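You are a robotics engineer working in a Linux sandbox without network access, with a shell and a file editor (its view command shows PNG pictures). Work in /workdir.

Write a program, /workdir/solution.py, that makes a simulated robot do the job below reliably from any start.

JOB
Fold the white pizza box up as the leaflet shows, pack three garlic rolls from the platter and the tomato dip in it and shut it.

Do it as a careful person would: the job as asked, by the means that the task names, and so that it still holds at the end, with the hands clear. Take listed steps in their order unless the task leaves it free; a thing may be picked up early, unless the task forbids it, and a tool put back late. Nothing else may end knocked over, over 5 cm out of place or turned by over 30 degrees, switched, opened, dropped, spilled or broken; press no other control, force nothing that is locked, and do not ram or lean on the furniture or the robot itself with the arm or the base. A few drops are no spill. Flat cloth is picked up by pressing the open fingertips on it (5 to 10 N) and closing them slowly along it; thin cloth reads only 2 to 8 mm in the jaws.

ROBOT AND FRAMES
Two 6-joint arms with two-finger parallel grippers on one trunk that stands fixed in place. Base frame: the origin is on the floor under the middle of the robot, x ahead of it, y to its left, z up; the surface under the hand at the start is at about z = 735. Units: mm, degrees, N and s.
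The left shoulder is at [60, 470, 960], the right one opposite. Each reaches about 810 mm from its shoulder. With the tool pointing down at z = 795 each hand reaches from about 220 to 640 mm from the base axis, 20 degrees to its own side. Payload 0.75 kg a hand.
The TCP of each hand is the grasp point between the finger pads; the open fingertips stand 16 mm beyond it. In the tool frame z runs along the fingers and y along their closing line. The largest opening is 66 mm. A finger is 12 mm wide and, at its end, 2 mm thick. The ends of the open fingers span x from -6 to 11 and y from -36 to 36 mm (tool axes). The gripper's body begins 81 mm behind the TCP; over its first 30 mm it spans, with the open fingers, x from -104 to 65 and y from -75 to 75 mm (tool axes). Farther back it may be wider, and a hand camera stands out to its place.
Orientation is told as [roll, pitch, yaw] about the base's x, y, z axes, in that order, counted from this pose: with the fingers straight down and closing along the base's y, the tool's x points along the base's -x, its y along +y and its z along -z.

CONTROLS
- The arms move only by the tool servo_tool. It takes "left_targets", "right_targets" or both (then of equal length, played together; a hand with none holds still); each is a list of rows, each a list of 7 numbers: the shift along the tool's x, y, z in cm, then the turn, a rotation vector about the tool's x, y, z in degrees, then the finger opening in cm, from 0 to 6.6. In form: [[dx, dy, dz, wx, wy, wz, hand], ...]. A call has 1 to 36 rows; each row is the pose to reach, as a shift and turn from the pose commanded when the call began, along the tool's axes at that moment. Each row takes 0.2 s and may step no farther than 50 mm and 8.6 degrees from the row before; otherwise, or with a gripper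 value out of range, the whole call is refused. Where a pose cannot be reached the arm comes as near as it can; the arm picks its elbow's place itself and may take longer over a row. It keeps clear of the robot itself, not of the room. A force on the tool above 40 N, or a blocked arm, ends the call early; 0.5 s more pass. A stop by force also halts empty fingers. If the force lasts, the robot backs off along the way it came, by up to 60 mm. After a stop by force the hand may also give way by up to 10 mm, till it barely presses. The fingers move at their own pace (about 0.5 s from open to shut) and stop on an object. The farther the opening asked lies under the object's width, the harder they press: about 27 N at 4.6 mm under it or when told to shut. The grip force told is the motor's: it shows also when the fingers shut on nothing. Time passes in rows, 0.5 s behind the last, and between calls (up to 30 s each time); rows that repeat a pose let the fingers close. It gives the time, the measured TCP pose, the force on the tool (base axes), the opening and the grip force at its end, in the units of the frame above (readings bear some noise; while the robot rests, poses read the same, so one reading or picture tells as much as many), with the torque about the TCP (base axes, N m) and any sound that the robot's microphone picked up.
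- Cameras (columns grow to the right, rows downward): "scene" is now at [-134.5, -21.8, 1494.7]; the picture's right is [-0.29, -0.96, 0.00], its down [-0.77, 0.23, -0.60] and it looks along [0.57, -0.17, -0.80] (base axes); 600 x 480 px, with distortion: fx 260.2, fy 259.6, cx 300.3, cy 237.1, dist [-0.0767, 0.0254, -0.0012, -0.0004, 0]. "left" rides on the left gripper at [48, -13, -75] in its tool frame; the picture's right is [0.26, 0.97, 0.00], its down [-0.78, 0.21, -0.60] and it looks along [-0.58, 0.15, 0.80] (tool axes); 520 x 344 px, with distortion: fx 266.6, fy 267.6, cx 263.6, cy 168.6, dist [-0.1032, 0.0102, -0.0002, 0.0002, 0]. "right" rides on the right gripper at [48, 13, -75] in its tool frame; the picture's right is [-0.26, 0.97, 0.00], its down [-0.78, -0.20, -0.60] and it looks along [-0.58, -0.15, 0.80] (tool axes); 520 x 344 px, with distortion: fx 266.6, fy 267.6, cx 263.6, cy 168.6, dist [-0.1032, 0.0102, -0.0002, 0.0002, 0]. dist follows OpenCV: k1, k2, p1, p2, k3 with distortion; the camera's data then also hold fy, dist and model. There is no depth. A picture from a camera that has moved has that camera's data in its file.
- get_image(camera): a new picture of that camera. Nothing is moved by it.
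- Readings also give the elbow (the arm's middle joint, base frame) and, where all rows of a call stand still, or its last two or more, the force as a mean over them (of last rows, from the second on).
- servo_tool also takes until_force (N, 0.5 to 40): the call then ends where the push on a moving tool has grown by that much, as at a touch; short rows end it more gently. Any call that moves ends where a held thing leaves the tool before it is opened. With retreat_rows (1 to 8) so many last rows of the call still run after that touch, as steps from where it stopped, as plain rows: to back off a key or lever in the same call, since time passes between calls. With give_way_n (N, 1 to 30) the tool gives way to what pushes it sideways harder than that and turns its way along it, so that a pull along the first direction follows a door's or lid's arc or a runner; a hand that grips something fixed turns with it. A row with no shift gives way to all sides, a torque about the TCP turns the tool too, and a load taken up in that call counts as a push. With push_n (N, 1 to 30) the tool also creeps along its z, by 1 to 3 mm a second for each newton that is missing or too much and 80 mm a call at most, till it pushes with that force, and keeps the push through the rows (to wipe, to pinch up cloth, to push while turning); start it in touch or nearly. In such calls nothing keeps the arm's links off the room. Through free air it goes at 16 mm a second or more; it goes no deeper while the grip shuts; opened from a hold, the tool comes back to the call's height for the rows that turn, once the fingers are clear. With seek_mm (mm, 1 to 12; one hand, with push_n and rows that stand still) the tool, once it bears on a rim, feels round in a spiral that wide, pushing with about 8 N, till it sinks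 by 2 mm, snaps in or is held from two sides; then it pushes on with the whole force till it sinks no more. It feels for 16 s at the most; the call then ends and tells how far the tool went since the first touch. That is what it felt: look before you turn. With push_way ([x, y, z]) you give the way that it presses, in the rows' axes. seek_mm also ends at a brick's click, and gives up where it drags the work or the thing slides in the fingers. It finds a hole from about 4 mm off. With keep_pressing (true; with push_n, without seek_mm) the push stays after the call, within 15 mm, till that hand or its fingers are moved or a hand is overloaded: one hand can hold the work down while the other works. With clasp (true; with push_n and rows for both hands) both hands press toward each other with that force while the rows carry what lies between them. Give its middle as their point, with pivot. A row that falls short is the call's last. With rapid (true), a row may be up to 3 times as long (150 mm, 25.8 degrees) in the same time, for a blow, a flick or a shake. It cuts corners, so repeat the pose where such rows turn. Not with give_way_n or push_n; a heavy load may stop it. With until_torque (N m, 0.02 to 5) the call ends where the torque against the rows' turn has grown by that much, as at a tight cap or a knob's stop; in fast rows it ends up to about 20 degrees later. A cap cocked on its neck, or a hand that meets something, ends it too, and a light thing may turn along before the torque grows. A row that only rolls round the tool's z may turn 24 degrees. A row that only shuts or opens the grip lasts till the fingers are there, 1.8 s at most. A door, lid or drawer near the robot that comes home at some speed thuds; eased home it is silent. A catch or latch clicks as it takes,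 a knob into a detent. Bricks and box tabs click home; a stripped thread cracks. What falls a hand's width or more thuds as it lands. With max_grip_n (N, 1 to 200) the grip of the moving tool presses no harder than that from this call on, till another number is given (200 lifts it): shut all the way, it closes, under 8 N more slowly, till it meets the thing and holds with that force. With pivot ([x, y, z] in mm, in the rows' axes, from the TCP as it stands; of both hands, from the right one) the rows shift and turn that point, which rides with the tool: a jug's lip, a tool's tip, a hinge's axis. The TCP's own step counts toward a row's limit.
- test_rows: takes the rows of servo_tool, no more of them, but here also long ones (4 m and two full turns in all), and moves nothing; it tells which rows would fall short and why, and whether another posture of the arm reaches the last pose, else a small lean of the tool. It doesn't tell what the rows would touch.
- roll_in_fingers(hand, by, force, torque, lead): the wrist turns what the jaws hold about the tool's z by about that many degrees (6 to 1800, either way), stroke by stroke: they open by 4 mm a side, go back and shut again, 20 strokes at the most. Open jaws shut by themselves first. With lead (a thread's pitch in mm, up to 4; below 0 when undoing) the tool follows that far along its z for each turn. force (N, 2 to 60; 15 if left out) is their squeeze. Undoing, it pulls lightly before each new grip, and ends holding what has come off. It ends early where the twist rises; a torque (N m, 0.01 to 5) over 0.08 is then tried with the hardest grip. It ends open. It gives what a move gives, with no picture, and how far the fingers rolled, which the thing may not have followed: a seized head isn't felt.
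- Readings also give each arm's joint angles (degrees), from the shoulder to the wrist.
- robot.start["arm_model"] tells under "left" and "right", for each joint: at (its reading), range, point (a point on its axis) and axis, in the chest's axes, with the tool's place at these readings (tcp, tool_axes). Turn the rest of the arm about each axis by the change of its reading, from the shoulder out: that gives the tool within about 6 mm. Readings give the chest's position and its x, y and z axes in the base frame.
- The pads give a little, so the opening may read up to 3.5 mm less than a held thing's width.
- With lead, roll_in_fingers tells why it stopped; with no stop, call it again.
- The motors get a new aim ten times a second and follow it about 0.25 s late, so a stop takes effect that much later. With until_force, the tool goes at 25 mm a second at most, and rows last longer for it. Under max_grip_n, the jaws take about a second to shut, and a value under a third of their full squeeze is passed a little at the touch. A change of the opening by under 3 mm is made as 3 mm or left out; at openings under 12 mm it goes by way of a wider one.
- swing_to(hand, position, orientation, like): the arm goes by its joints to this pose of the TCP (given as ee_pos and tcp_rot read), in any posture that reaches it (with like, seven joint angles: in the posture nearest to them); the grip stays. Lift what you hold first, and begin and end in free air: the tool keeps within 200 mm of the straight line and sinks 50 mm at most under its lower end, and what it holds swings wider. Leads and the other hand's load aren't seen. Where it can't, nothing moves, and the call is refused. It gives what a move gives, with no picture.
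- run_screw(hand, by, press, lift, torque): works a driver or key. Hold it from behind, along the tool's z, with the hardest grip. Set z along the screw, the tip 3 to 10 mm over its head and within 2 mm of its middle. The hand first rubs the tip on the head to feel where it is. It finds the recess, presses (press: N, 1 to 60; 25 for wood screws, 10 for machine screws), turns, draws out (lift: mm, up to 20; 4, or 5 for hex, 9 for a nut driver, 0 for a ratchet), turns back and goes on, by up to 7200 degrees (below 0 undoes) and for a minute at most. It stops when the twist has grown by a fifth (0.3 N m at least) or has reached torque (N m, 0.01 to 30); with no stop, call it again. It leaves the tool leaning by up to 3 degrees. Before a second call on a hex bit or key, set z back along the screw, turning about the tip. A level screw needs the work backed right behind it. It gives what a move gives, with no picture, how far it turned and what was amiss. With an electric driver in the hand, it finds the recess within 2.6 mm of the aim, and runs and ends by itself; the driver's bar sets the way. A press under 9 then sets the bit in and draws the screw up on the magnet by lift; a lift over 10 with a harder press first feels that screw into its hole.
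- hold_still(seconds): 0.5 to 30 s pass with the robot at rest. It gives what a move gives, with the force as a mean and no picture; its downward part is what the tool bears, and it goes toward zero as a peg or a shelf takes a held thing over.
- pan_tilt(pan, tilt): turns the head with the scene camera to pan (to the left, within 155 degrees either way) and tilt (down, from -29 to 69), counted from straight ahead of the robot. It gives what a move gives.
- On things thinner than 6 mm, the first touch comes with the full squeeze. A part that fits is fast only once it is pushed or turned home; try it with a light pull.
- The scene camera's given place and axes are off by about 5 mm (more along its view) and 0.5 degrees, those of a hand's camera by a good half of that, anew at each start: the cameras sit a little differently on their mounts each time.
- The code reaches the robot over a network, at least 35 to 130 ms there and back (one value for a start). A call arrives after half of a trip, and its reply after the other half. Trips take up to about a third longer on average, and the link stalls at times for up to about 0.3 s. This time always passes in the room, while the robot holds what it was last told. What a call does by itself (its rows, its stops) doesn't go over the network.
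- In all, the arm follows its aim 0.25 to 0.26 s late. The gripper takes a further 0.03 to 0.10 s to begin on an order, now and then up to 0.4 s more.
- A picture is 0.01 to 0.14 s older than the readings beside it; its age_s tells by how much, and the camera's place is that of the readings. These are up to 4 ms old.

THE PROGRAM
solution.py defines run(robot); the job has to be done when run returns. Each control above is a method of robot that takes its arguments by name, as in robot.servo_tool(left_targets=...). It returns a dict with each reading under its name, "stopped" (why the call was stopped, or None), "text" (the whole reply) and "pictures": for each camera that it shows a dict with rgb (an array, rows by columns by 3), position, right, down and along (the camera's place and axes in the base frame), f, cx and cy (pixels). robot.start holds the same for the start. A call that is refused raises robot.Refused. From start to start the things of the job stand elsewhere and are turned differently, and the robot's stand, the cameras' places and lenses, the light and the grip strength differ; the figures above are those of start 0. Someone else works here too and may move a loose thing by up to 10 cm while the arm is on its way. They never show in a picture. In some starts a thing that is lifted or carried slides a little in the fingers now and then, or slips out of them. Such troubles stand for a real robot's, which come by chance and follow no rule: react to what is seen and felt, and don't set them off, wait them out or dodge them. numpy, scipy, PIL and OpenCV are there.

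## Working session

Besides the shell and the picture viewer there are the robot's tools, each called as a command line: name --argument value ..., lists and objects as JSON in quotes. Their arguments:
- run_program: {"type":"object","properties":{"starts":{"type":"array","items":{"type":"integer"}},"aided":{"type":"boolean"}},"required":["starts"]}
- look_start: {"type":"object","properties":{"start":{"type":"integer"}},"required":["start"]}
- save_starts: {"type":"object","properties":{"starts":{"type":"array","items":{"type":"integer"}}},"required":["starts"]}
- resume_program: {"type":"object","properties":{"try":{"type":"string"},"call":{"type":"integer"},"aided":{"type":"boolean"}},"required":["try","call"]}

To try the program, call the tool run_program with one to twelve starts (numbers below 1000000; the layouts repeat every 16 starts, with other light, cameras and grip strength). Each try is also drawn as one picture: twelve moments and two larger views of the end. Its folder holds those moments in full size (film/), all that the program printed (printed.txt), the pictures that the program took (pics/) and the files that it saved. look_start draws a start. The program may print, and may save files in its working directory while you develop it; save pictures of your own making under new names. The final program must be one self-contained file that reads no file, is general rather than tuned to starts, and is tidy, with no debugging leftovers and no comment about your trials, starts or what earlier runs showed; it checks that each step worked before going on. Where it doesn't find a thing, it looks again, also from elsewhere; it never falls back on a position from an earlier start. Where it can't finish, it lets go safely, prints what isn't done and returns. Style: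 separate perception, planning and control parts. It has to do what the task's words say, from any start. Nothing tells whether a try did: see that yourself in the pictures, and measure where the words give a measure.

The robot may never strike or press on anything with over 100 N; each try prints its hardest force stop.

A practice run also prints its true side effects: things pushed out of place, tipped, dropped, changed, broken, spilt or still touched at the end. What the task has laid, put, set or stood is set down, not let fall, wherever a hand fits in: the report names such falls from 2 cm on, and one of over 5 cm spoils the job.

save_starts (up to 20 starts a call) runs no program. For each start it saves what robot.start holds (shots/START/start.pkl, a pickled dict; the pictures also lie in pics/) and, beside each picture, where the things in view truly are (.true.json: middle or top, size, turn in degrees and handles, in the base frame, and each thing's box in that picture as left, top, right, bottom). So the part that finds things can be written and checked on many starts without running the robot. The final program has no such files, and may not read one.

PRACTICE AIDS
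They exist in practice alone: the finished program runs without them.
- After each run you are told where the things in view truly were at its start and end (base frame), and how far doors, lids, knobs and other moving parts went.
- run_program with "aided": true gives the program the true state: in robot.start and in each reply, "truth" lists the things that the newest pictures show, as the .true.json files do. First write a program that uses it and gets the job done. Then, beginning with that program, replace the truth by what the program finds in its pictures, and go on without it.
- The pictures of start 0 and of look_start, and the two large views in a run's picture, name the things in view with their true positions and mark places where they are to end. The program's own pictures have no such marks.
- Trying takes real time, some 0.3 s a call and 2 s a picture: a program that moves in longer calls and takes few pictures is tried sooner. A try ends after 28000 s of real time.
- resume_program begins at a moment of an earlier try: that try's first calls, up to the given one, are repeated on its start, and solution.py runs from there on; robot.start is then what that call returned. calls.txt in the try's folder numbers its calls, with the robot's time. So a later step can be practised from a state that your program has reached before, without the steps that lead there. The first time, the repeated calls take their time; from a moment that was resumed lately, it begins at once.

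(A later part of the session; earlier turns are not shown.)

```bash
cd /workdir && cat src/a_geom.py src/b_model.py src/d_arm.py
```

```text
import re

import cv2
import numpy as np
from scipy.linalg import block_diag
from scipy.spatial.transform import Rotation

# ----------------------------------------------------------------------------------------------
# Geometry (mm and degrees throughout)
# ----------------------------------------------------------------------------------------------

TABLE = 735.0
EX, EY, UP = np.eye(3)
HANDS = ("left", "right")
TOOL_DOWN = np.diag([-1.0, 1.0, -1.0])


def vec(*values):
    return np.array(values, float)


def unit(v):
    return np.asarray(v, float) / np.linalg.norm(v)


def cos_sin(angle):
    return np.cos(np.radians(angle)), np.sin(np.radians(angle))


def cross_matrix(v):
    return np.cross(np.eye(3), v)


def turn(rotation_vector):
    """Rotation matrix of a rotation vector."""
    return cv2.Rodrigues(np.radians(np.asarray(rotation_vector, float)))[0]


def turn_of(matrix):
    """Rotation vector of a rotation matrix."""
    return np.degrees(Rotation.from_matrix(matrix).as_rotvec())


def tool_axes(roll_pitch_yaw):
    return Rotation.from_euler("xyz", roll_pitch_yaw, degrees=True).as_matrix() @ TOOL_DOWN


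def tool(heading, pitch=0.0):
    """Tool axes with the hand camera facing `heading` and the fingers pitched that way."""
    return turn(UP * heading) @ turn(-EY * pitch) @ TOOL_DOWN


def wrap(angle):
    return (angle + 180.0) % 360.0 - 180.0


# ----------------------------------------------------------------------------------------------
# The box. Its frame lies on the table under the middle of the floor panel, with Y toward the
# front wall and the lid at -Y. Outlines are those of the flat blank.
# ----------------------------------------------------------------------------------------------

CARD = 3.0


class Panel:
    """A panel of the blank: it hangs on `parent` at the crease through `hinge` and runs along `out`."""

    def __init__(self, parent, hinge, out, outline):
        self.parent = parent
        self.hinge = vec(*hinge, CARD / 2)
        self.out = vec(*out, 0)
        self.axis = np.cross(self.out, UP)
        self.outline = np.array(outline, float)
        if cv2.contourArea(self.outline.astype(np.float32), oriented=True) < 0:
            self.outline = self.outline[::-1]
        self.length = ((self.outline - self.hinge[:2]) @ self.out[:2]).max()


def mirrored(half):
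    return list(half) + [(-x, y) for x, y in reversed(half)]


def make_panels():
    panels = {
        "floor": Panel(None, (0, 0), (1, 0), mirrored([(81.5, -81.5), (81.5, 81.3)])),
        "front": Panel("floor", (0, 81.3), (0, 1), mirrored([(82.6, 81.3), (82.6, 134.1)])),
        "top": Panel("front", (0, 134.1), (0, 1), mirrored([(78.5, 134.1), (78.5, 141)])),
        "inner": Panel("top", (0, 141), (0, 1), mirrored([(78.5, 141), (77, 193), (62, 193), (60, 196), (29, 196), (27, 193)])),
        "back": Panel("floor", (0, -81.5), (0, -1), mirrored([(81.3, -81.5), (81.3, -134.5)])),
        "lid": Panel("back", (0, -134.5), (0, -1), mirrored([(77, -134.5), (77, -287.8)])),
        "flap": Panel("lid", (0, -287.8), (0, -1), mirrored([(72.5, -287.8), (60.5, -331.5)])),
    }
    for s, side in ((1, "far"), (-1, "near")):
        panels[side + " side"] = Panel("floor", (s * 81.5, 0), (s, 0),
                                       [(s * 81.5, -78.3), (s * 135, -78.3), (s * 135, 78.3), (s * 81.5, 78.3)])
        for e, end in ((1, "front"), (-1, "back")):
            ear = [(84.3, 78.3), (132.7, 78.3), (132.7, 120.5), (123, 137.2), (84.3, 137.2)]
            panels[f"{side} {end} ear"] = Panel(side + " side", (s * 108, e * 78.3), (0, e), [(s * x, e * y) for x, y in ear])
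        wing = [(77, -138), (94.5, -148), (110, -166.5), (121.5, -188.5), (121.5, -262.5), (77, -281)]
        panels[side + " wing"] = Panel("lid", (s * 77, -210), (s, 0), [(s * x, y) for x, y in wing])
    return panels


PANELS = make_panels()


class Box:
    """Where the box lies and how far each crease is folded."""

    def __init__(self, x, y, yaw, angles=None):
        self.x, self.y, self.yaw = float(x), float(y), float(yaw)
        self.angles = {name: 0.0 for name in PANELS} if angles is None else dict(angles)

    def copy(self):
        return Box(self.x, self.y, self.yaw, self.angles)

    def but(self, angles):
        return Box(self.x, self.y, self.yaw, {**self.angles, **angles})

    @property
    def axes(self):
        return turn(UP * self.yaw)

    def world(self, point):
        return np.asarray(point, float) @ self.axes.T + vec(self.x, self.y, TABLE)

    def local(self, point):
        return (np.asarray(point, float) - vec(self.x, self.y, TABLE)) @ self.axes

    def frames(self):
        """For each panel the rotation and shift that take its flat points to the base frame."""
        frames = {}
        for name, panel in PANELS.items():
            if panel.parent is None:
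                frames[name] = self.axes, vec(self.x, self.y, TABLE)
            else:
                rotation, shift = frames[panel.parent]
                fold = turn(panel.axis * self.angles[name])
                frames[name] = rotation @ fold, rotation @ (panel.hinge - fold @ panel.hinge) + shift
        return frames


# ----------------------------------------------------------------------------------------------
# Control: the soft arms
# ----------------------------------------------------------------------------------------------

JOINTS = [0, 1, 3, 4, 5, 6]
COMPLIANCE = vec(0.5, 0.2, 0.35, 0.8, 0.7, 3.0)      # degrees that each joint gives to a newton metre
SAG = vec(0.0, 1.85, 1.8, 3.5, 3.5, 0.0)             # degrees that it sinks for a metre of lever
LAG = vec(0.27, 0.68, 0.5, 0.22, 0.26, 0.3)          # degrees that friction keeps it behind its aim
WIDE = 66.0
TIP = vec(3.5, 0, 15.7)


class Pose:
    """A pose of the tool, with the finger opening and the force that it is to exert there."""

    def __init__(self, place, axes, opening, force=(0, 0, 0)):
        self.place, self.axes = np.array(place, float), np.array(axes, float)
        self.opening, self.force = float(opening), np.array(force, float)

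    @staticmethod
    def at_tip(tip, axes, opening, finger=0, force=(0, 0, 0)):
        """The pose that has a fingertip (-1 or +1 along the tool's y; 0 for their middle) at `tip`."""
        return Pose(tip - axes @ (TIP + EY * finger * opening / 2), axes, opening, force)

    def tip(self, finger=0):
        return self.place + self.axes @ (TIP + EY * finger * self.opening / 2)

    def but(self, shift=(0, 0, 0), opening=None, force=None):
        return Pose(self.place + shift, self.axes, self.opening if opening is None else opening,
                    self.force if force is None else force)

    def towards(self, other, share):
        return Pose(self.place + share * (other.place - self.place),
                    self.axes @ turn(share * turn_of(self.axes.T @ other.axes)),
                    self.opening + share * (other.opening - self.opening), self.force + share * (other.force - self.force))

    def steps_to(self, other, step, swing):
        distance, angle = np.linalg.norm(other.place - self.place), np.linalg.norm(turn_of(self.axes.T @ other.axes))
        return max(1, int(np.ceil(max(distance / step, angle / swing) - 1e-6)))


class Chain:
    """The kinematics of one arm."""

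    def __init__(self, model, chest):
        self.zero, self.range = np.array(model["at"])[JOINTS], np.array(model["range"])[JOINTS]
        self.points = np.array(model["point"])[JOINTS] + chest
        self.axes = np.array([unit(axis) for axis in np.array(model["axis"])[JOINTS]])
        self.tcp = np.array(model["tcp"]) + chest
        self.tool = Rotation.from_matrix(np.array(model["tool_axes"]).T).as_matrix()
        self.shoulder = self.points[1]

    def forward(self, joints):
        """The tool's place and axes, and a point on each joint's axis with that axis."""
        rotation, shift, points, axes = np.eye(3), np.zeros(3), [], []
        for point, axis, angle in zip(self.points, self.axes, joints - self.zero):
            points.append(rotation @ point + shift)
            axes.append(rotation @ axis)
            step = turn(axis * angle)
            shift, rotation = shift + rotation @ (point - step @ point), rotation @ step
        return rotation @ self.tcp + shift, rotation @ self.tool, np.array(points), np.array(axes)

    def jacobian(self, joints):
        place, axes, points, directions = self.forward(joints)
        return place, axes, np.r_[np.cross(directions, place - points).T, directions.T]

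    def inverse(self, place, axes, joints, margin=0.0):
        """The joint angles near `joints` for a pose, and by how much they miss it. Out of reach, the tool leans."""
        weights = vec(1, 1, 1, 40, 40, 40)
        low, high = self.range[:, 0] + margin * vec(1, 1, 4, 1, 1, 1), self.range[:, 1] - margin
        for _ in range(50):
            now, now_axes, jacobian = self.jacobian(joints)
            miss = np.r_[place - now, np.radians(turn_of(axes @ now_axes.T))] * weights
            jacobian = jacobian * weights[:, None]
            for _ in range(2):
                change = np.linalg.solve(jacobian.T @ jacobian + 20 * np.eye(6), jacobian.T @ miss)
                jacobian = jacobian * ~((joints <= low) & (change < 0) | (joints >= high) & (change > 0))
            change *= min(1.0, 0.25 / max(np.abs(change).max(), 1e-9))
            before, joints = joints, np.clip(joints + np.degrees(change), low, high)
            if np.abs(joints - before).max() < 0.003:
                break
        return joints, np.linalg.norm(miss)

    def give(self, joints, force, torque=(0, 0, 0)):
        """How far the joints stand from their aim under their own weight and a load on the tool."""
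        _, _, jacobian = self.jacobian(joints)
        return SAG * (jacobian[:3].T @ -UP) / 1000 + COMPLIANCE * (jacobian.T @ np.r_[np.asarray(force) / 1000, torque])


class Arm:
    """One arm: its readings, how far its hand truly lies from them, and the aim that it was last given."""

    def __init__(self, name, start):
        self.name = name
        self.chain = Chain(start["arm_model"][name], np.array(start["chest position"]))
        self.offsets, self.shift = np.zeros(6), np.zeros(3)
        self.lag = np.zeros(6)
        self.read(start)
        self.recover_aim(self.reading.opening, False)

    def read(self, reply):
        self.reading = Pose(reply[self.name + "_ee_pos"], tool_axes(reply[self.name + "_tcp_rot"]), reply[self.name + "_gripper_width"])
        self.joints = self.chain.inverse(self.reading.place, self.reading.axes, np.array(reply[self.name + "_joint angles"])[JOINTS])[0]
        self.force, self.torque = np.array(reply[self.name + "_force"]), np.array(reply[self.name + "_wrist_torque"])
        self.grip = reply[self.name + "_grip_force"]

    @property
    def pose(self):
        """Where the hand truly is."""
        return self.pose_at(self.joints, self.reading.opening)

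    def pose_at(self, joints, opening, force=(0, 0, 0)):
        place, axes, _, _ = self.chain.forward(joints + self.offsets)
        return Pose(place + self.shift, axes, opening, force)

    def joints_for(self, pose, near=None):
        joints, miss = self.chain.inverse(pose.place - self.shift, pose.axes, (self.joints if near is None else near) + self.offsets, 3.0)
        return joints - self.offsets, miss

    def calibrate(self, offsets, shift):
        joints = self.joints_for(self.goal)[0]
        self.offsets, self.shift = offsets.copy(), shift.copy()
        self.goal = self.pose_at(joints, self.goal.opening, self.goal.force)

    def aims(self, path):
        """The poses to command so that the soft arm passes through `path`."""
        joints, aims = self.joints_for(self.goal)[0], []
        for pose in path:
            before, joints = joints, self.joints_for(pose, joints)[0]
            if pose.force[2] > -8:
                self.lag = np.clip(self.lag + 5 * (joints - before), -LAG, LAG)
            place, axes, _, _ = self.chain.forward(joints - self.chain.give(joints, -pose.force) + self.lag + self.trim)
            aims.append(Pose(place, axes, pose.opening))
        return aims

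    def rows(self, aims):
        start = self.aim
        return [[*map(float, start.axes.T @ (aim.place - start.place) / 10), *map(float, turn_of(start.axes.T @ aim.axes)),
                 float(np.clip(aim.opening, 0, WIDE)) / 10] for aim in aims]

    def recover_aim(self, opening, let_go):
        """After a call that ended off its last row: reckon the aim from the readings."""
        joints = self.joints if let_go else self.joints - self.chain.give(self.joints, self.force, self.torque) + self.lag
        self.trim = np.zeros(6)
        self.aim = Pose(*self.chain.forward(joints)[:2], opening)
        self.goal = self.pose.but(opening=opening)

    def miss(self):
        """How far the fingertips stand from their goal."""
        return self.goal.tip() - self.pose.tip()

    def anchor(self):
        """In free air: go on from where the hand has got to, and take what it has missed into the coming aims."""
        aimed = self.chain.inverse(self.aim.place, self.aim.axes, self.joints)[0]
        self.trim = np.clip(aimed - self.joints + self.chain.give(self.joints, np.zeros(3)) - self.lag, -2.5, 2.5)
        self.goal = self.pose.but(opening=self.goal.opening)


class Motion:
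    """Plays paths of true poses on the robot."""

    def __init__(self, robot, start):
        self.robot = robot
        self.arms = {name: Arm(name, start) for name in HANDS}
        self.stopped, self.clicks = None, 0

    def take(self, reply):
        for arm in self.arms.values():
            arm.read(reply)
        self.stopped = reply["stopped"]
        self.clicks += "".join(re.findall("heard: (.*)", reply["text"])).count("click")

    def play(self, step=30.0, swing=6.5, hold=0, left=None, right=None, carrying=False, **options):
        """Move one hand or both through their poses. Gives whether they got through."""
        paths = {}
        for name, poses in (("left", left), ("right", right)):
            if poses:
                paths[name] = []
                for a, b in zip([self.arms[name].goal, *poses], poses):
                    count = a.steps_to(b, step, swing)
                    paths[name] += [a.towards(b, (i + 1) / count) for i in range(count)]
                paths[name] += [poses[-1]] * hold
        while paths:
            plans = {name: self.eased(self.arms[name], path) for name, path in paths.items()}
            length = min(max(map(len, plans.values())), 36)
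            parts = {name: (plan + plan[-1:] * length)[:length] for name, plan in plans.items()}
            reply = self.robot.servo_tool(**{name + "_targets": self.arms[name].rows([aim for _, aim in part])
                                             for name, part in parts.items()}, **options)
            self.take(reply)
            stop = self.stopped or ""
            for name, part in parts.items():
                self.arms[name].goal, self.arms[name].aim = part[-1]
            if stop or "out of reach" in reply["text"]:
                self.recover(parts, "measured one" in stop)
                if carrying or "left the tool" not in stop:
                    self.stopped = stop or "out of reach"
                    return False
                length = min(int(re.search(r"row (\d+)", stop + " row 36").group(1)), length)
                plans = {name: plan + plan[-1:] * (length + 1 - len(plan)) for name, plan in plans.items()}
            paths = {name: [pose for pose, _ in plan[length:]] for name, plan in plans.items() if plan[length:]}
        return True

    def recover(self, moved, let_go):
        """After a stop. If the robot has dropped its aims, a hand that was at rest gets its own again."""
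        for name, arm in self.arms.items():
            goal = arm.goal
            if name in moved or let_go:
                arm.recover_aim(arm.aim.opening, let_go)
            if name not in moved and let_go:
                plan = self.eased(arm, [goal])
                self.take(self.robot.servo_tool(**{name + "_targets": arm.rows([aim for _, aim in plan])}))
                arm.goal, arm.aim = plan[-1]

    @staticmethod
    def eased(arm, path):
        """Pairs of pose and aim, with further rows wherever the aims lie too far apart."""
        plan, last = [], arm.aim
        for pose, aim in zip(path, arm.aims(path)):
            count = last.steps_to(aim, 48, 8.3)
            plan += [(pose, last.towards(aim, (i + 1) / count)) for i in range(count)]
            last = aim
        return plan

    def move(self, arm, poses, **options):
        return self.play(**{arm.name: poses}, **options)

    def insist(self, arm, poses, **options):
        """As `move`, for a way out of touch: after a stop, go on to the last pose."""
        return any(self.move(arm, part, **options) for part in (poses, poses[-1:], poses[-1:]))

    def settle(self, arm, pose, within=1.5, tries=3):
        """Go to a pose in free air, and correct till the fingertips stand there."""
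        for _ in range(tries):
            arm.anchor()
            if np.linalg.norm(pose.tip() - arm.pose.tip()) < within:
                break
            if not self.move(arm, [pose], step=15):
                return False
        return True
```

```bash
cd /workdir && cat src/f_skills.py src/e_track.py
```

```text
# ----------------------------------------------------------------------------------------------
# Planning: poses about the box
# ----------------------------------------------------------------------------------------------

SHOULDER = {"left": vec(60, 470, 960), "right": vec(60, -470, 960)}
BENCH = (400.0, 175.0, 7.0)
PARKED = {"left": Pose.at_tip(vec(320, 380, TABLE + 200), tool(-25), WIDE), "right": Pose.at_tip(vec(320, -300, TABLE + 220), tool(30), WIDE)}


class Failed(Exception):
    """A step could not be done."""


def set_after(angle):
    """The angle that a crease keeps after it has been bent this far."""
    return max(0.0, 0.63 * (angle - 18))


def watching(point, heading, height=150.0, pitch=-15.0):
    """A pose from which the hand camera has `point` in the middle of its picture."""
    axes = tool(heading, pitch)
    along = axes @ vec(-0.62, 0, 0.79)
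    camera = point + along * (height + 90) / along[2]
    return Pose(camera - axes @ vec(48, 0, -75), axes, WIDE)


class Crease:
    """A crease whose parent lies flat on the table, and the poses of a hand that works on it. The inner
    fingertip stands on the parent, `inset` short of the crease; the hand leans inward about it."""

    def __init__(self, box, name, heading, along=0.0):
        panel = PANELS[name]
        self.length = 52.0 if name == "inner" else panel.length
        self.out, self.axis = box.axes @ panel.out, box.axes @ panel.axis
        self.point = box.world(panel.hinge + UP * CARD / 2) + self.axis * along
        self.upright = tool(box.yaw + heading)
        self.inner = -int(np.sign(self.upright[:, 1] @ self.out))

    def pose(self, inset, lean, opening, height=0.0, force=(0, 0, 0)):
        return Pose.at_tip(self.point - self.out * inset + UP * height, turn(self.axis * lean) @ self.upright, opening, self.inner, force)

    def stand_at(self, tip, inset):
        """Go on from where the inner fingertip has come down."""
        self.point = tip + self.out * inset


def on_lid(box, height=0.0, force=(0, 0, 0), y=-215.0):
    """The right hand with its fingertips on the flat lid."""
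    return Pose.at_tip(box.world((0, y, CARD + 3 + height)), tool(62 + box.yaw / 3, 36), 40, 0, force)


def panel_point(box, name, x, y, face=0.0):
    """Where a point of the flat blank has got to; `face` is +1 on the inner side of the card, -1 on the outer."""
    rotation, shift = box.frames()[name]
    return rotation @ vec(x, y, CARD / 2 * (1 + face)) + shift


def at_ear(box, name, angle, opening, height=0.0, stand=85.0, lead=0.0):
    """The left hand with an ear between its fingers. It holds the side nearly upright, and leans within the
    ear's plane as far as its reach asks for."""
    panel = PANELS[name]
    side, end = np.sign(panel.hinge[:2])
    rotation = box.but({name: angle + lead, panel.parent: 85.0}).frames()[name][0]
    point = panel_point(box.but({name: angle, panel.parent: stand}), name, side * 113, end * 125)
    homeward = (SHOULDER["left"] - point) * (1, 1, 0)
    up = UP + unit(homeward) * np.clip((np.linalg.norm(homeward) - 500) / 216, 0, 0.45)
    y = rotation[:, 2] * -end
    z = -unit(up - y * (up @ y))
    return Pose.at_tip(point - z * height, np.c_[np.cross(y, z), y, z], opening)


def leaning(box, angle):
    """Tool axes that close along the box's Y, with the hand's top leaning toward its front by `angle`."""
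    return turn(-box.axes[:, 0] * angle) @ tool(box.yaw)


def front_path(box, x=0.0):
    """The left hand's poses for the front. One fingertip carries the inner wall up and over; from where
    the front wall stands, the other backs it, and the two close on the double wall."""
    def tips(front, hem, backing=40):
        top = hem / 2 - max(0.0, 130 - hem) / 5
        bent = box.but({"front": front, "top": top, "inner": hem - top})
        push = bent.frames()["inner"][0][:, 2] * 6
        return panel_point(bent, "inner", x, 141 + 33, -1), panel_point(bent, "front", x, 81.3 + backing, -1), push

    carry, close = [], []
    carry += [Pose.at_tip(box.world((x, y, z)), leaning(box, 38), 0) for y, z in ((210, 9), (183, 9), (174, 16))]
    for front, hem, opening in ((0, 45, 0), (10, 51, 0), (20, 57, 14), (32, 63, 32), (44, 70, 48), (56, 76, 56), (68, 82, 54)):
        inside, _, push = tips(front, hem)
        carry.append(Pose.at_tip(inside, leaning(box, 38), opening, -1, push))
    for front, hem, backing in ((80, 88, 40), (87, 94, 40), (90, 104, 38), (90, 116, 34), (90, 130, 29), (90, 145, 25), (90, 160, 22), (90, 180, 19)):
        inside, outside, push = tips(front, hem, backing)
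        across = box.local(inside) - box.local(outside)
        lean = np.degrees(np.arctan2(across[2], -across[1])) if hem < 150 else 0.0
        close.append(Pose.at_tip((inside + outside) / 2, leaning(box, lean), np.linalg.norm(across), 0, -UP * 5 - box.axes[:, 1] * 4))
    return carry, close


# ----------------------------------------------------------------------------------------------
# Control: the folds
# ----------------------------------------------------------------------------------------------

class Folder:
    def __init__(self, robot, start):
        self.motion = Motion(robot, start)
        self.left, self.right = (self.motion.arms[name] for name in HANDS)
        self.tracker = Tracker(robot, self.motion.arms)
        self.play, self.move, self.settle = self.motion.play, self.motion.move, self.motion.settle

    @property
    def box(self):
        return self.tracker.box

    def note(self, *words, **more):
        pass

    def rise(self, arm, height, opening=None):
        pose = arm.goal
        eased = [pose.but(force=pose.force / 2), pose.but(force=(0, 0, 0))] * bool(pose.force.any())
        self.motion.insist(arm, [*eased, pose.but(UP * 8, force=(0, 0, 0)), pose.but(UP * height, opening, (0, 0, 0))], step=25)
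        self.tracker.expect(None, 4 * len(eased), len(eased))

    def inspect(self, arm, pose, creases=None, reach=0):
        self.move(arm, [pose], hold=1)
        seen = self.tracker.look(arm.name, creases, reach)
        self.note("inspect")
        return seen

    def survey(self, start):
        """Find the blank, and learn each arm's errors from two views of it."""
        for name in HANDS:
            self.tracker.see_fingers(name, start["pictures"][name])
        self.tracker.expect(Box(405, 195, 22))
        if not self.tracker.find(start["pictures"]["scene"]):
            raise Failed("the blank was not found")
        self.note("scene")
        for heading, height in ((-50, 190), (-5, 130)):
            self.inspect(self.left, watching(self.box.world((0, 70, 0)), self.box.yaw / 2 + heading, height), reach=24)
        self.move(self.left, [PARKED["left"]])
        for heading, height in ((20, 170), (65, 110)):
            self.inspect(self.right, watching(self.box.world((0, -220, 0)), heading, height, 5), reach=24)

    def place(self, x, y, yaw):
        """Slide the flat-lidded box over the table, one hand pressed on its floor and one on its lid."""
        for _ in range(3):
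            box = self.box
            if np.hypot(box.x - x, box.y - y) < 12 and abs(box.yaw - yaw) < 4:
                return
            goal = Box(x, y, yaw, box.angles)

            def poses(at, height=0.0, press=0.0, pull=0.0):
                floor = Pose.at_tip(at.world((0, 30, CARD + height)), tool(at.yaw / 2 - 40, 8), 40)
                hands = {"left": floor, "right": on_lid(at, height)}
                ways = {"left": goal.world((0, 30, 0)) - box.world((0, 30, 0)), "right": on_lid(goal).place - on_lid(box).place}
                return {name: hands[name].but(force=pull * ways[name] / max(np.linalg.norm(ways[name]), 10) - UP * press) for name in HANDS}

            def together(*stages, **options):
                return self.play(**{name: [stage[name] for stage in stages] for name in HANDS}, **options)

            together(poses(box, 100), poses(box, 20))
            self.left.anchor(), self.right.anchor()
            together(poses(box), poses(box, 0, 16), step=10, hold=1)
            self.note("pressed"), self.note("pressed", arm=self.right)
            count = max(a.steps_to(b, 7, 2.5) for a, b in zip(poses(box).values(), poses(goal).values()))
            between = [Box(*(vec(box.x, box.y, box.yaw) * (1 - t) + vec(x, y, yaw) * t)) for t in np.linspace(0, 1, count + 1)]
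            together(*(poses(at, 0, 16, 5) for at in between), hold=1)
            self.note("dragged"), self.note("dragged", arm=self.right)
            together(poses(goal), poses(goal, 100))
            self.tracker.expect(goal, 15, 6)
            self.play(left=[watching(goal.world((0, 40, 0)), yaw - 40)], right=[PARKED["right"]], hold=1)
            self.tracker.look("left", reach=36)
            self.note("after drag")

    def stroke(self, name, heading, along=0.0, goal=90.0):
        """Bend a crease further with one hand: one fingertip holds the parent down, the other takes the free edge."""
        arm, angle = self.left, self.box.angles[name]
        crease = Crease(self.box, name, heading, along)
        reach = crease.length * cos_sin(angle)[0] + CARD / 2 * cos_sin(angle)[1]
        flatten = angle > 58
        inset = 6.0 if name == "inner" else min(WIDE - reach - 2, 50) if flatten else min(WIDE - reach - 5, 12)
        short = inset - 7 if flatten else inset
        wide = min(WIDE, reach + inset + 9)
        level = -np.degrees(CARD / wide) if angle < 12 else 0.0
        low = crease.length * cos_sin(angle)[1] + 12
        self.move(arm, [crease.pose(short, level, wide, low + 4)], step=15)
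        self.settle(arm, crease.pose(short, level, wide, low), 2.0, 1)
        arm.anchor()
        press = 23.0
        self.move(arm, [crease.pose(short, level, wide, 16), crease.pose(inset, level, wide, 6), crease.pose(inset, level, wide),
                        crease.pose(inset, level, wide, 0, -UP * 7), crease.pose(inset, level, wide, 0, -UP * press)], step=8, hold=1)
        self.note("down", crease, inset)
        crease.stand_at(arm.pose.tip(crease.inner), inset)

        def hold(lean, opening, asked=None, pull=2.0, share=1.0):
            force = -UP * press * share - crease.out * pull
            return crease.pose(inset, lean, opening, 0, force).but(opening=opening if asked is None else max(asked, 0))

        def pressing(poses, **options):
            nonlocal press
            went = self.move(arm, poses, **options)
            press = float(np.clip(press + 0.7 * (28 - np.linalg.norm(arm.force)), 14, 32)) if went else 20.0
            return went

        def lift(leans, swing):
            for lean in leans:
                chord = arm.reading.opening
                went = pressing([hold(lean, chord, chord - 14)], swing=swing)
                self.note("lean %d p%d" % (lean, press), crease, inset)
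                if not went or arm.grip < 3:
                    break
            return lean

        def close(first, last, lean_at, **more):
            openings = np.linspace(first, last, max(int((first - last) / 3.2), 1) + 1)[1:]
            return pressing([hold(lean_at(g), g, **more) for g in openings], hold=1, max_grip_n=200)

        chord = reach + inset
        if not flatten:
            pressing([hold(level, chord, chord - 14, 0)], hold=4, max_grip_n=9 if angle < 3 else 13)
            self.note("squeeze", crease, inset)
        if flatten:
            pressing([hold(20, WIDE, pull=0)], swing=4)
            pressing([hold(40, WIDE, pull=0)], swing=4)
            self.note("lean", crease, inset)
            for last in (0.9 * inset, 0.6 * inset, 0.24 * inset):
                went = close(arm.goal.opening, last, lambda g: min(40, 24 + 25 * g / inset))
                self.note("close p%d" % press, crease, inset)
                if not went:
                    break
            lean, reached = 34, 155
        elif name == "inner":
            chord = arm.reading.opening
            pressing([hold(level + 2, chord, chord - 14)], swing=1, hold=1, max_grip_n=12)
            lean = lift(np.linspace(0, 36 - angle, 4)[1:], 1.8)
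            reached = angle + lean + 2
        elif angle < 3:
            chord = arm.reading.opening
            pressing([hold(level + 2, chord, chord - 14)], swing=1, hold=1, max_grip_n=15)
            lean = lift((12, 20, 28), 1.5)
            reached = lean + 2
        else:
            lean = lift((18, 36, min(54, goal / 0.63 + 18 - angle)), 3) if angle < 40 or goal <= 60 else 0
            reached = angle + lean + 3
            if goal > 60 and (angle >= 40 or angle > 24 and arm.grip < 3 and lean < 46):
                close(arm.reading.opening, inset + 4, lambda g: lean)
                self.note("close", crease, inset)
                if arm.reading.opening < inset + 14:
                    for leans in np.linspace(lean, 46, 11)[1:].reshape(2, 5):
                        pressing([hold(a, inset * cos_sin(a)[0] + CARD, 0) for a in leans], hold=1, max_grip_n=22)
                        self.note("over", crease, inset)
                    lean, reached = 46, 130
        openings = np.linspace(arm.reading.opening, WIDE, 7)
        self.motion.insist(arm, [hold(lean, g, pull=0, share=share) for g, share in zip(openings, np.linspace(0.8, 0.4, 7))], step=20)
        self.motion.insist(arm, [hold(0, WIDE, pull=0, share=0.3), crease.pose(inset, 0, WIDE, 25), crease.pose(inset, 0, WIDE, 70)], step=20)
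        self.tracker.expect(self.box.but({name: max(angle, set_after(reached))}), 6, 2)
        self.tracker.look("left", {name: 12})
        self.note("set")

    def fold_flat(self, name, heading, goal, along=0.0):
        crease = Crease(self.box, name, heading, along)
        self.move(self.left, [crease.pose(6, 0, WIDE, 110), crease.pose(6, 0, WIDE, 60)], hold=1)
        self.tracker.look("left")
        self.note("hover " + name)
        for _ in range(8):
            if self.box.angles[name] >= goal - 6:
                break
            self.stroke(name, heading, along, goal)
        self.rise(self.left, 40)

    def press_down(self, arm, pose, force):
        """Hold the work down at `pose`, coming from above."""
        self.move(arm, [pose.but(UP * 90), pose.but(UP * 20)])
        arm.anchor()
        self.move(arm, [pose, pose.but(force=-UP * force / 2)], step=10, hold=1)
        self.move(arm, [arm.pose.but(opening=pose.opening, force=-UP * force)])
        self.note("hold", arm=arm)

    def turn_ear(self, name):
        """Take an ear between the fingers and turn it well past square, so that it springs back to square."""
        arm, box = self.left, self.box
        side, start = PANELS[name].parent, box.angles[name]
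        stand = box.angles[side] - 4
        self.move(arm, [at_ear(box, name, start, 46, 90, stand), at_ear(box, name, start, 46, 45, stand)], swing=8)
        self.settle(arm, at_ear(box, name, start, 46, 38, stand), 2.0, 1)
        self.move(arm, [at_ear(box, name, start, 46, 0, stand), at_ear(box, name, start, 25), at_ear(box, name, start, 4)], step=12, hold=2, max_grip_n=200)
        self.note("fork")
        self.move(arm, [at_ear(box, name, angle, 4, lead=angle / 20) for angle in np.linspace(start, 166, 29)[1:]], swing=8.2, hold=6)
        self.note("ear")
        self.move(arm, [at_ear(box, name, angle, 4, lead=(angle - 90) / 9) for angle in np.linspace(159, 90, 11)]
                  + [at_ear(box, name, 90, 0)] * 3 + [at_ear(box, name, 90, 0, stand=stand) for stand in (89, 93, 96, 96)], swing=8.2)
        self.note("square")
        self.move(arm, [at_ear(box, name, 90, 26, stand=94)] * 2 + [at_ear(box, name, 88, 26, 50, 90), at_ear(box, name, 88, WIDE, 70)], swing=8.2)
        self.tracker.expect(box.but({name: 85, side: 89}), 4, 2)
        self.inspect(arm, watching(box.world(PANELS[name].hinge * (0.4, 0.5, 0)), box.yaw, 150, -25), {name: 12, side: 4})

    def fold_ears(self):
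        self.press_down(self.right, on_lid(self.box, y=-270), 24)
        for name in ("far back ear", "near back ear", "near front ear", "far front ear"):
            if self.box.angles[name] < 65:
                self.turn_ear(name)
        self.rise(self.right, 90)

    def fold_front(self):
        arm = self.left
        view = watching(self.box.world((0, 110, 0)), self.box.yaw - 20, 130, -20)
        self.inspect(arm, view, reach=12)
        box = self.box
        self.press_down(self.right, Pose.at_tip(box.world((0, -47, CARD + 1)), turn(-box.axes[:, 1] * 5) @ leaning(box, -36), 0), 26)
        self.tracker.expect(None, 3, 1)
        self.tracker.look("left")
        self.note("held")
        box = self.box
        carry, close = front_path(box)
        self.move(arm, [carry[0].but(UP * 90), carry[0].but(UP * 12)])
        self.settle(arm, carry[0], 2.0, 2)
        for pose in carry[1:] + close:
            self.move(arm, [pose], step=8, swing=4, max_grip_n=200)
            self.note("front")
        self.move(arm, [close[-1].but(opening=0)], hold=4)
        self.note("shut")
        self.move(arm, [close[-1].but(opening=30, force=(0, 0, 0))], hold=2)
        self.note("open")
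        self.rise(arm, 100, WIDE)
        self.rise(self.right, 110)
        self.note("done")
        self.tracker.expect(box.but({"front": 90, "top": 90, "inner": 90, **{n: 90 for n in PANELS if "side" in n or "front ear" in n}}), 4, 2)
        self.inspect(arm, watching(box.world((0, 40, 0)), box.yaw, 150, -25), reach=12)


# ----------------------------------------------------------------------------------------------
# Perception: one running estimate of the box, of the cameras' mounts and of the arms' errors
# ----------------------------------------------------------------------------------------------

class Tracker:
    """A Kalman filter over the box's place, the scene camera's mount, and for each arm its joint
    offsets, the shift of its base and its camera's mount."""
    PART = {"scene": slice(3, 9), "left": slice(9, 24), "right": slice(24, 39)}
    HAND_SPREAD = vec(0.8, 0.8, 0.8, 2.5, 2, 2.5, 4, 4, 3, 3, 2, 3.3, 0.3, 0.3, 0.3)
    SCENE_SPREAD = vec(4, 4, 7, 0.5, 0.5, 0.5)
    VIEW_SPREAD = vec(0.8, 0.8, 0.8, 0.2, 0.2, 0.2)

    def __init__(self, robot, arms):
        self.robot, self.arms = robot, arms
        self.state = np.zeros(39)
        self.doubt = np.diag(np.r_[300, 300, 90, self.SCENE_SPREAD, self.HAND_SPREAD, self.HAND_SPREAD] ** 2)
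        self.angles = {name: 0.0 for name in PANELS}

    @property
    def box(self):
        return Box(*self.state[:3], self.angles)

    def expect(self, box=None, shift=0.0, yaw=0.0):
        """The box has been handled: it should now be as given, give or take."""
        if box is not None:
            self.state[:3], self.angles = (box.x, box.y, box.yaw), dict(box.angles)
        self.doubt[:3, :3] += np.diag(vec(shift, shift, yaw) ** 2)

    def update(self, slopes, noise, change, remaining=None):
        """Take in a measurement of `slopes @ state`, or, with `remaining`, a finished fit of it."""
        expected = slopes @ self.doubt @ slopes.T + noise
        gain = self.doubt @ slopes.T @ np.linalg.inv(expected)
        self.state = self.state + gain @ change
        self.doubt = self.doubt - gain @ (expected if remaining is None else expected - remaining) @ gain.T
        for name, arm in self.arms.items():
            part = self.state[self.PART[name]]
            arm.calibrate(part[:6], part[6:9])

    def see_fingers(self, name, picture):
        """Find a hand camera's mount from a picture of its open fingers."""
        hand = self.arms[name].reading
        view = View(picture)
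        shift, contrast = camera_shift(view, hand)
        if contrast > 0.4:
            lever = TIP - hand.axes.T @ (view.place - hand.place)
            slopes = np.zeros((3, 39))
            slopes[:, self.PART[name]][:, 9:] = np.c_[np.eye(3), -np.radians(cross_matrix(lever))]
            self.update(slopes, np.diag(vec(0.5, 0.4, 0.8) ** 2), shift - slopes @ self.state)
        return contrast > 0.4

    def view(self, camera, picture=None):
        """A picture with its camera where it truly is; `slopes` tells how that depends on the state."""
        picture = picture or self.robot.get_image(camera=camera)["pictures"][camera]
        view, part = View(picture), self.state[self.PART[camera]]
        if camera == "scene":
            slopes = block_diag(view.axes, view.axes)
            view.error = slopes @ part
        else:
            arm = self.arms[camera]
            read, true = arm.reading, arm.pose
            rotation = true.axes @ turn(part[12:]) @ read.axes.T
            lever = view.place - read.place
            place = true.place + true.axes @ (read.axes.T @ lever + part[9:12])
            view.pivot = read.place
            view.error = np.r_[place - read.place - rotation @ lever, turn_of(rotation)]
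            jacobian = arm.chain.jacobian(arm.joints + arm.offsets)[2]
            slopes = np.block([[np.radians(jacobian[:3]), np.eye(3), true.axes, np.radians(cross_matrix(lever)) @ true.axes],
                               [jacobian[3:], np.zeros((3, 6)), true.axes]])
        view.slopes = np.zeros((9, 39))
        view.slopes[:3, :3], view.slopes[3:, self.PART[camera]] = np.eye(3), slopes
        return view

    def fit(self, view, creases, start):
        noise = np.diag(np.r_[0.01, 0.01, 0.01, self.VIEW_SPREAD] ** 2)
        doubt = view.slopes @ self.doubt @ view.slopes.T + noise
        error = view.error.copy()
        fit = Fit(self.box, view, doubt, {}, start, (12, 8, 5, 3)) if not creases else None
        if creases:
            steady = Fit(start, view, doubt, creases, start, (12, 8, 5))
            start = steady.box.but(self.angles)
            for name, spread in creases.items():
                start = search_angle(start, view, name, spread) if spread > 4 else start
            view.error = error
        else:
            start = fit.box
        view.error = error
        fit = Fit(self.box, view, doubt, creases, start, (8, 5, 3, 2, 2))
        fit.noise = noise
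        view.error = error
        return fit

    def take(self, view, fit):
        """Take a fit in if it is good."""
        self.last = view, fit
        if fit.count < 25 or fit.share < 0.45:
            return False
        self.update(view.slopes, fit.noise, fit.change, fit.covariance[:9, :9])
        self.angles = dict(fit.box.angles)
        view.error = fit.error
        return True

    def look(self, camera, creases=None, reach=0, picture=None):
        """Bring the estimate up to date with a picture. `creases` names the angles in doubt, with their spread."""
        view, box = self.view(camera, picture), self.box
        view.classify(Sight(box, view).points)
        start = search_pose(box, view, reach, reach / 6, np.linspace(-reach / 4, reach / 4, 7)) if reach else box
        return self.take(view, self.fit(view, creases or {}, start))

    def find(self, picture=None):
        """Search the table for the box with the scene camera, about where it was last known."""
        view, box = self.view("scene", picture), self.box
        view.classify(table_grid((box.x, box.y), 220))
        coarse = search_pose(box, view, 160, 16, range(-48, 49, 6))
        start = search_pose(coarse, view, 16, 4, range(-6, 7, 2))
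        known = self.state.copy(), self.doubt.copy()
        self.expect(start, 60, 20)
        if self.take(view, self.fit(view, {}, start)):
            return True
        self.state, self.doubt = known
        return False
```

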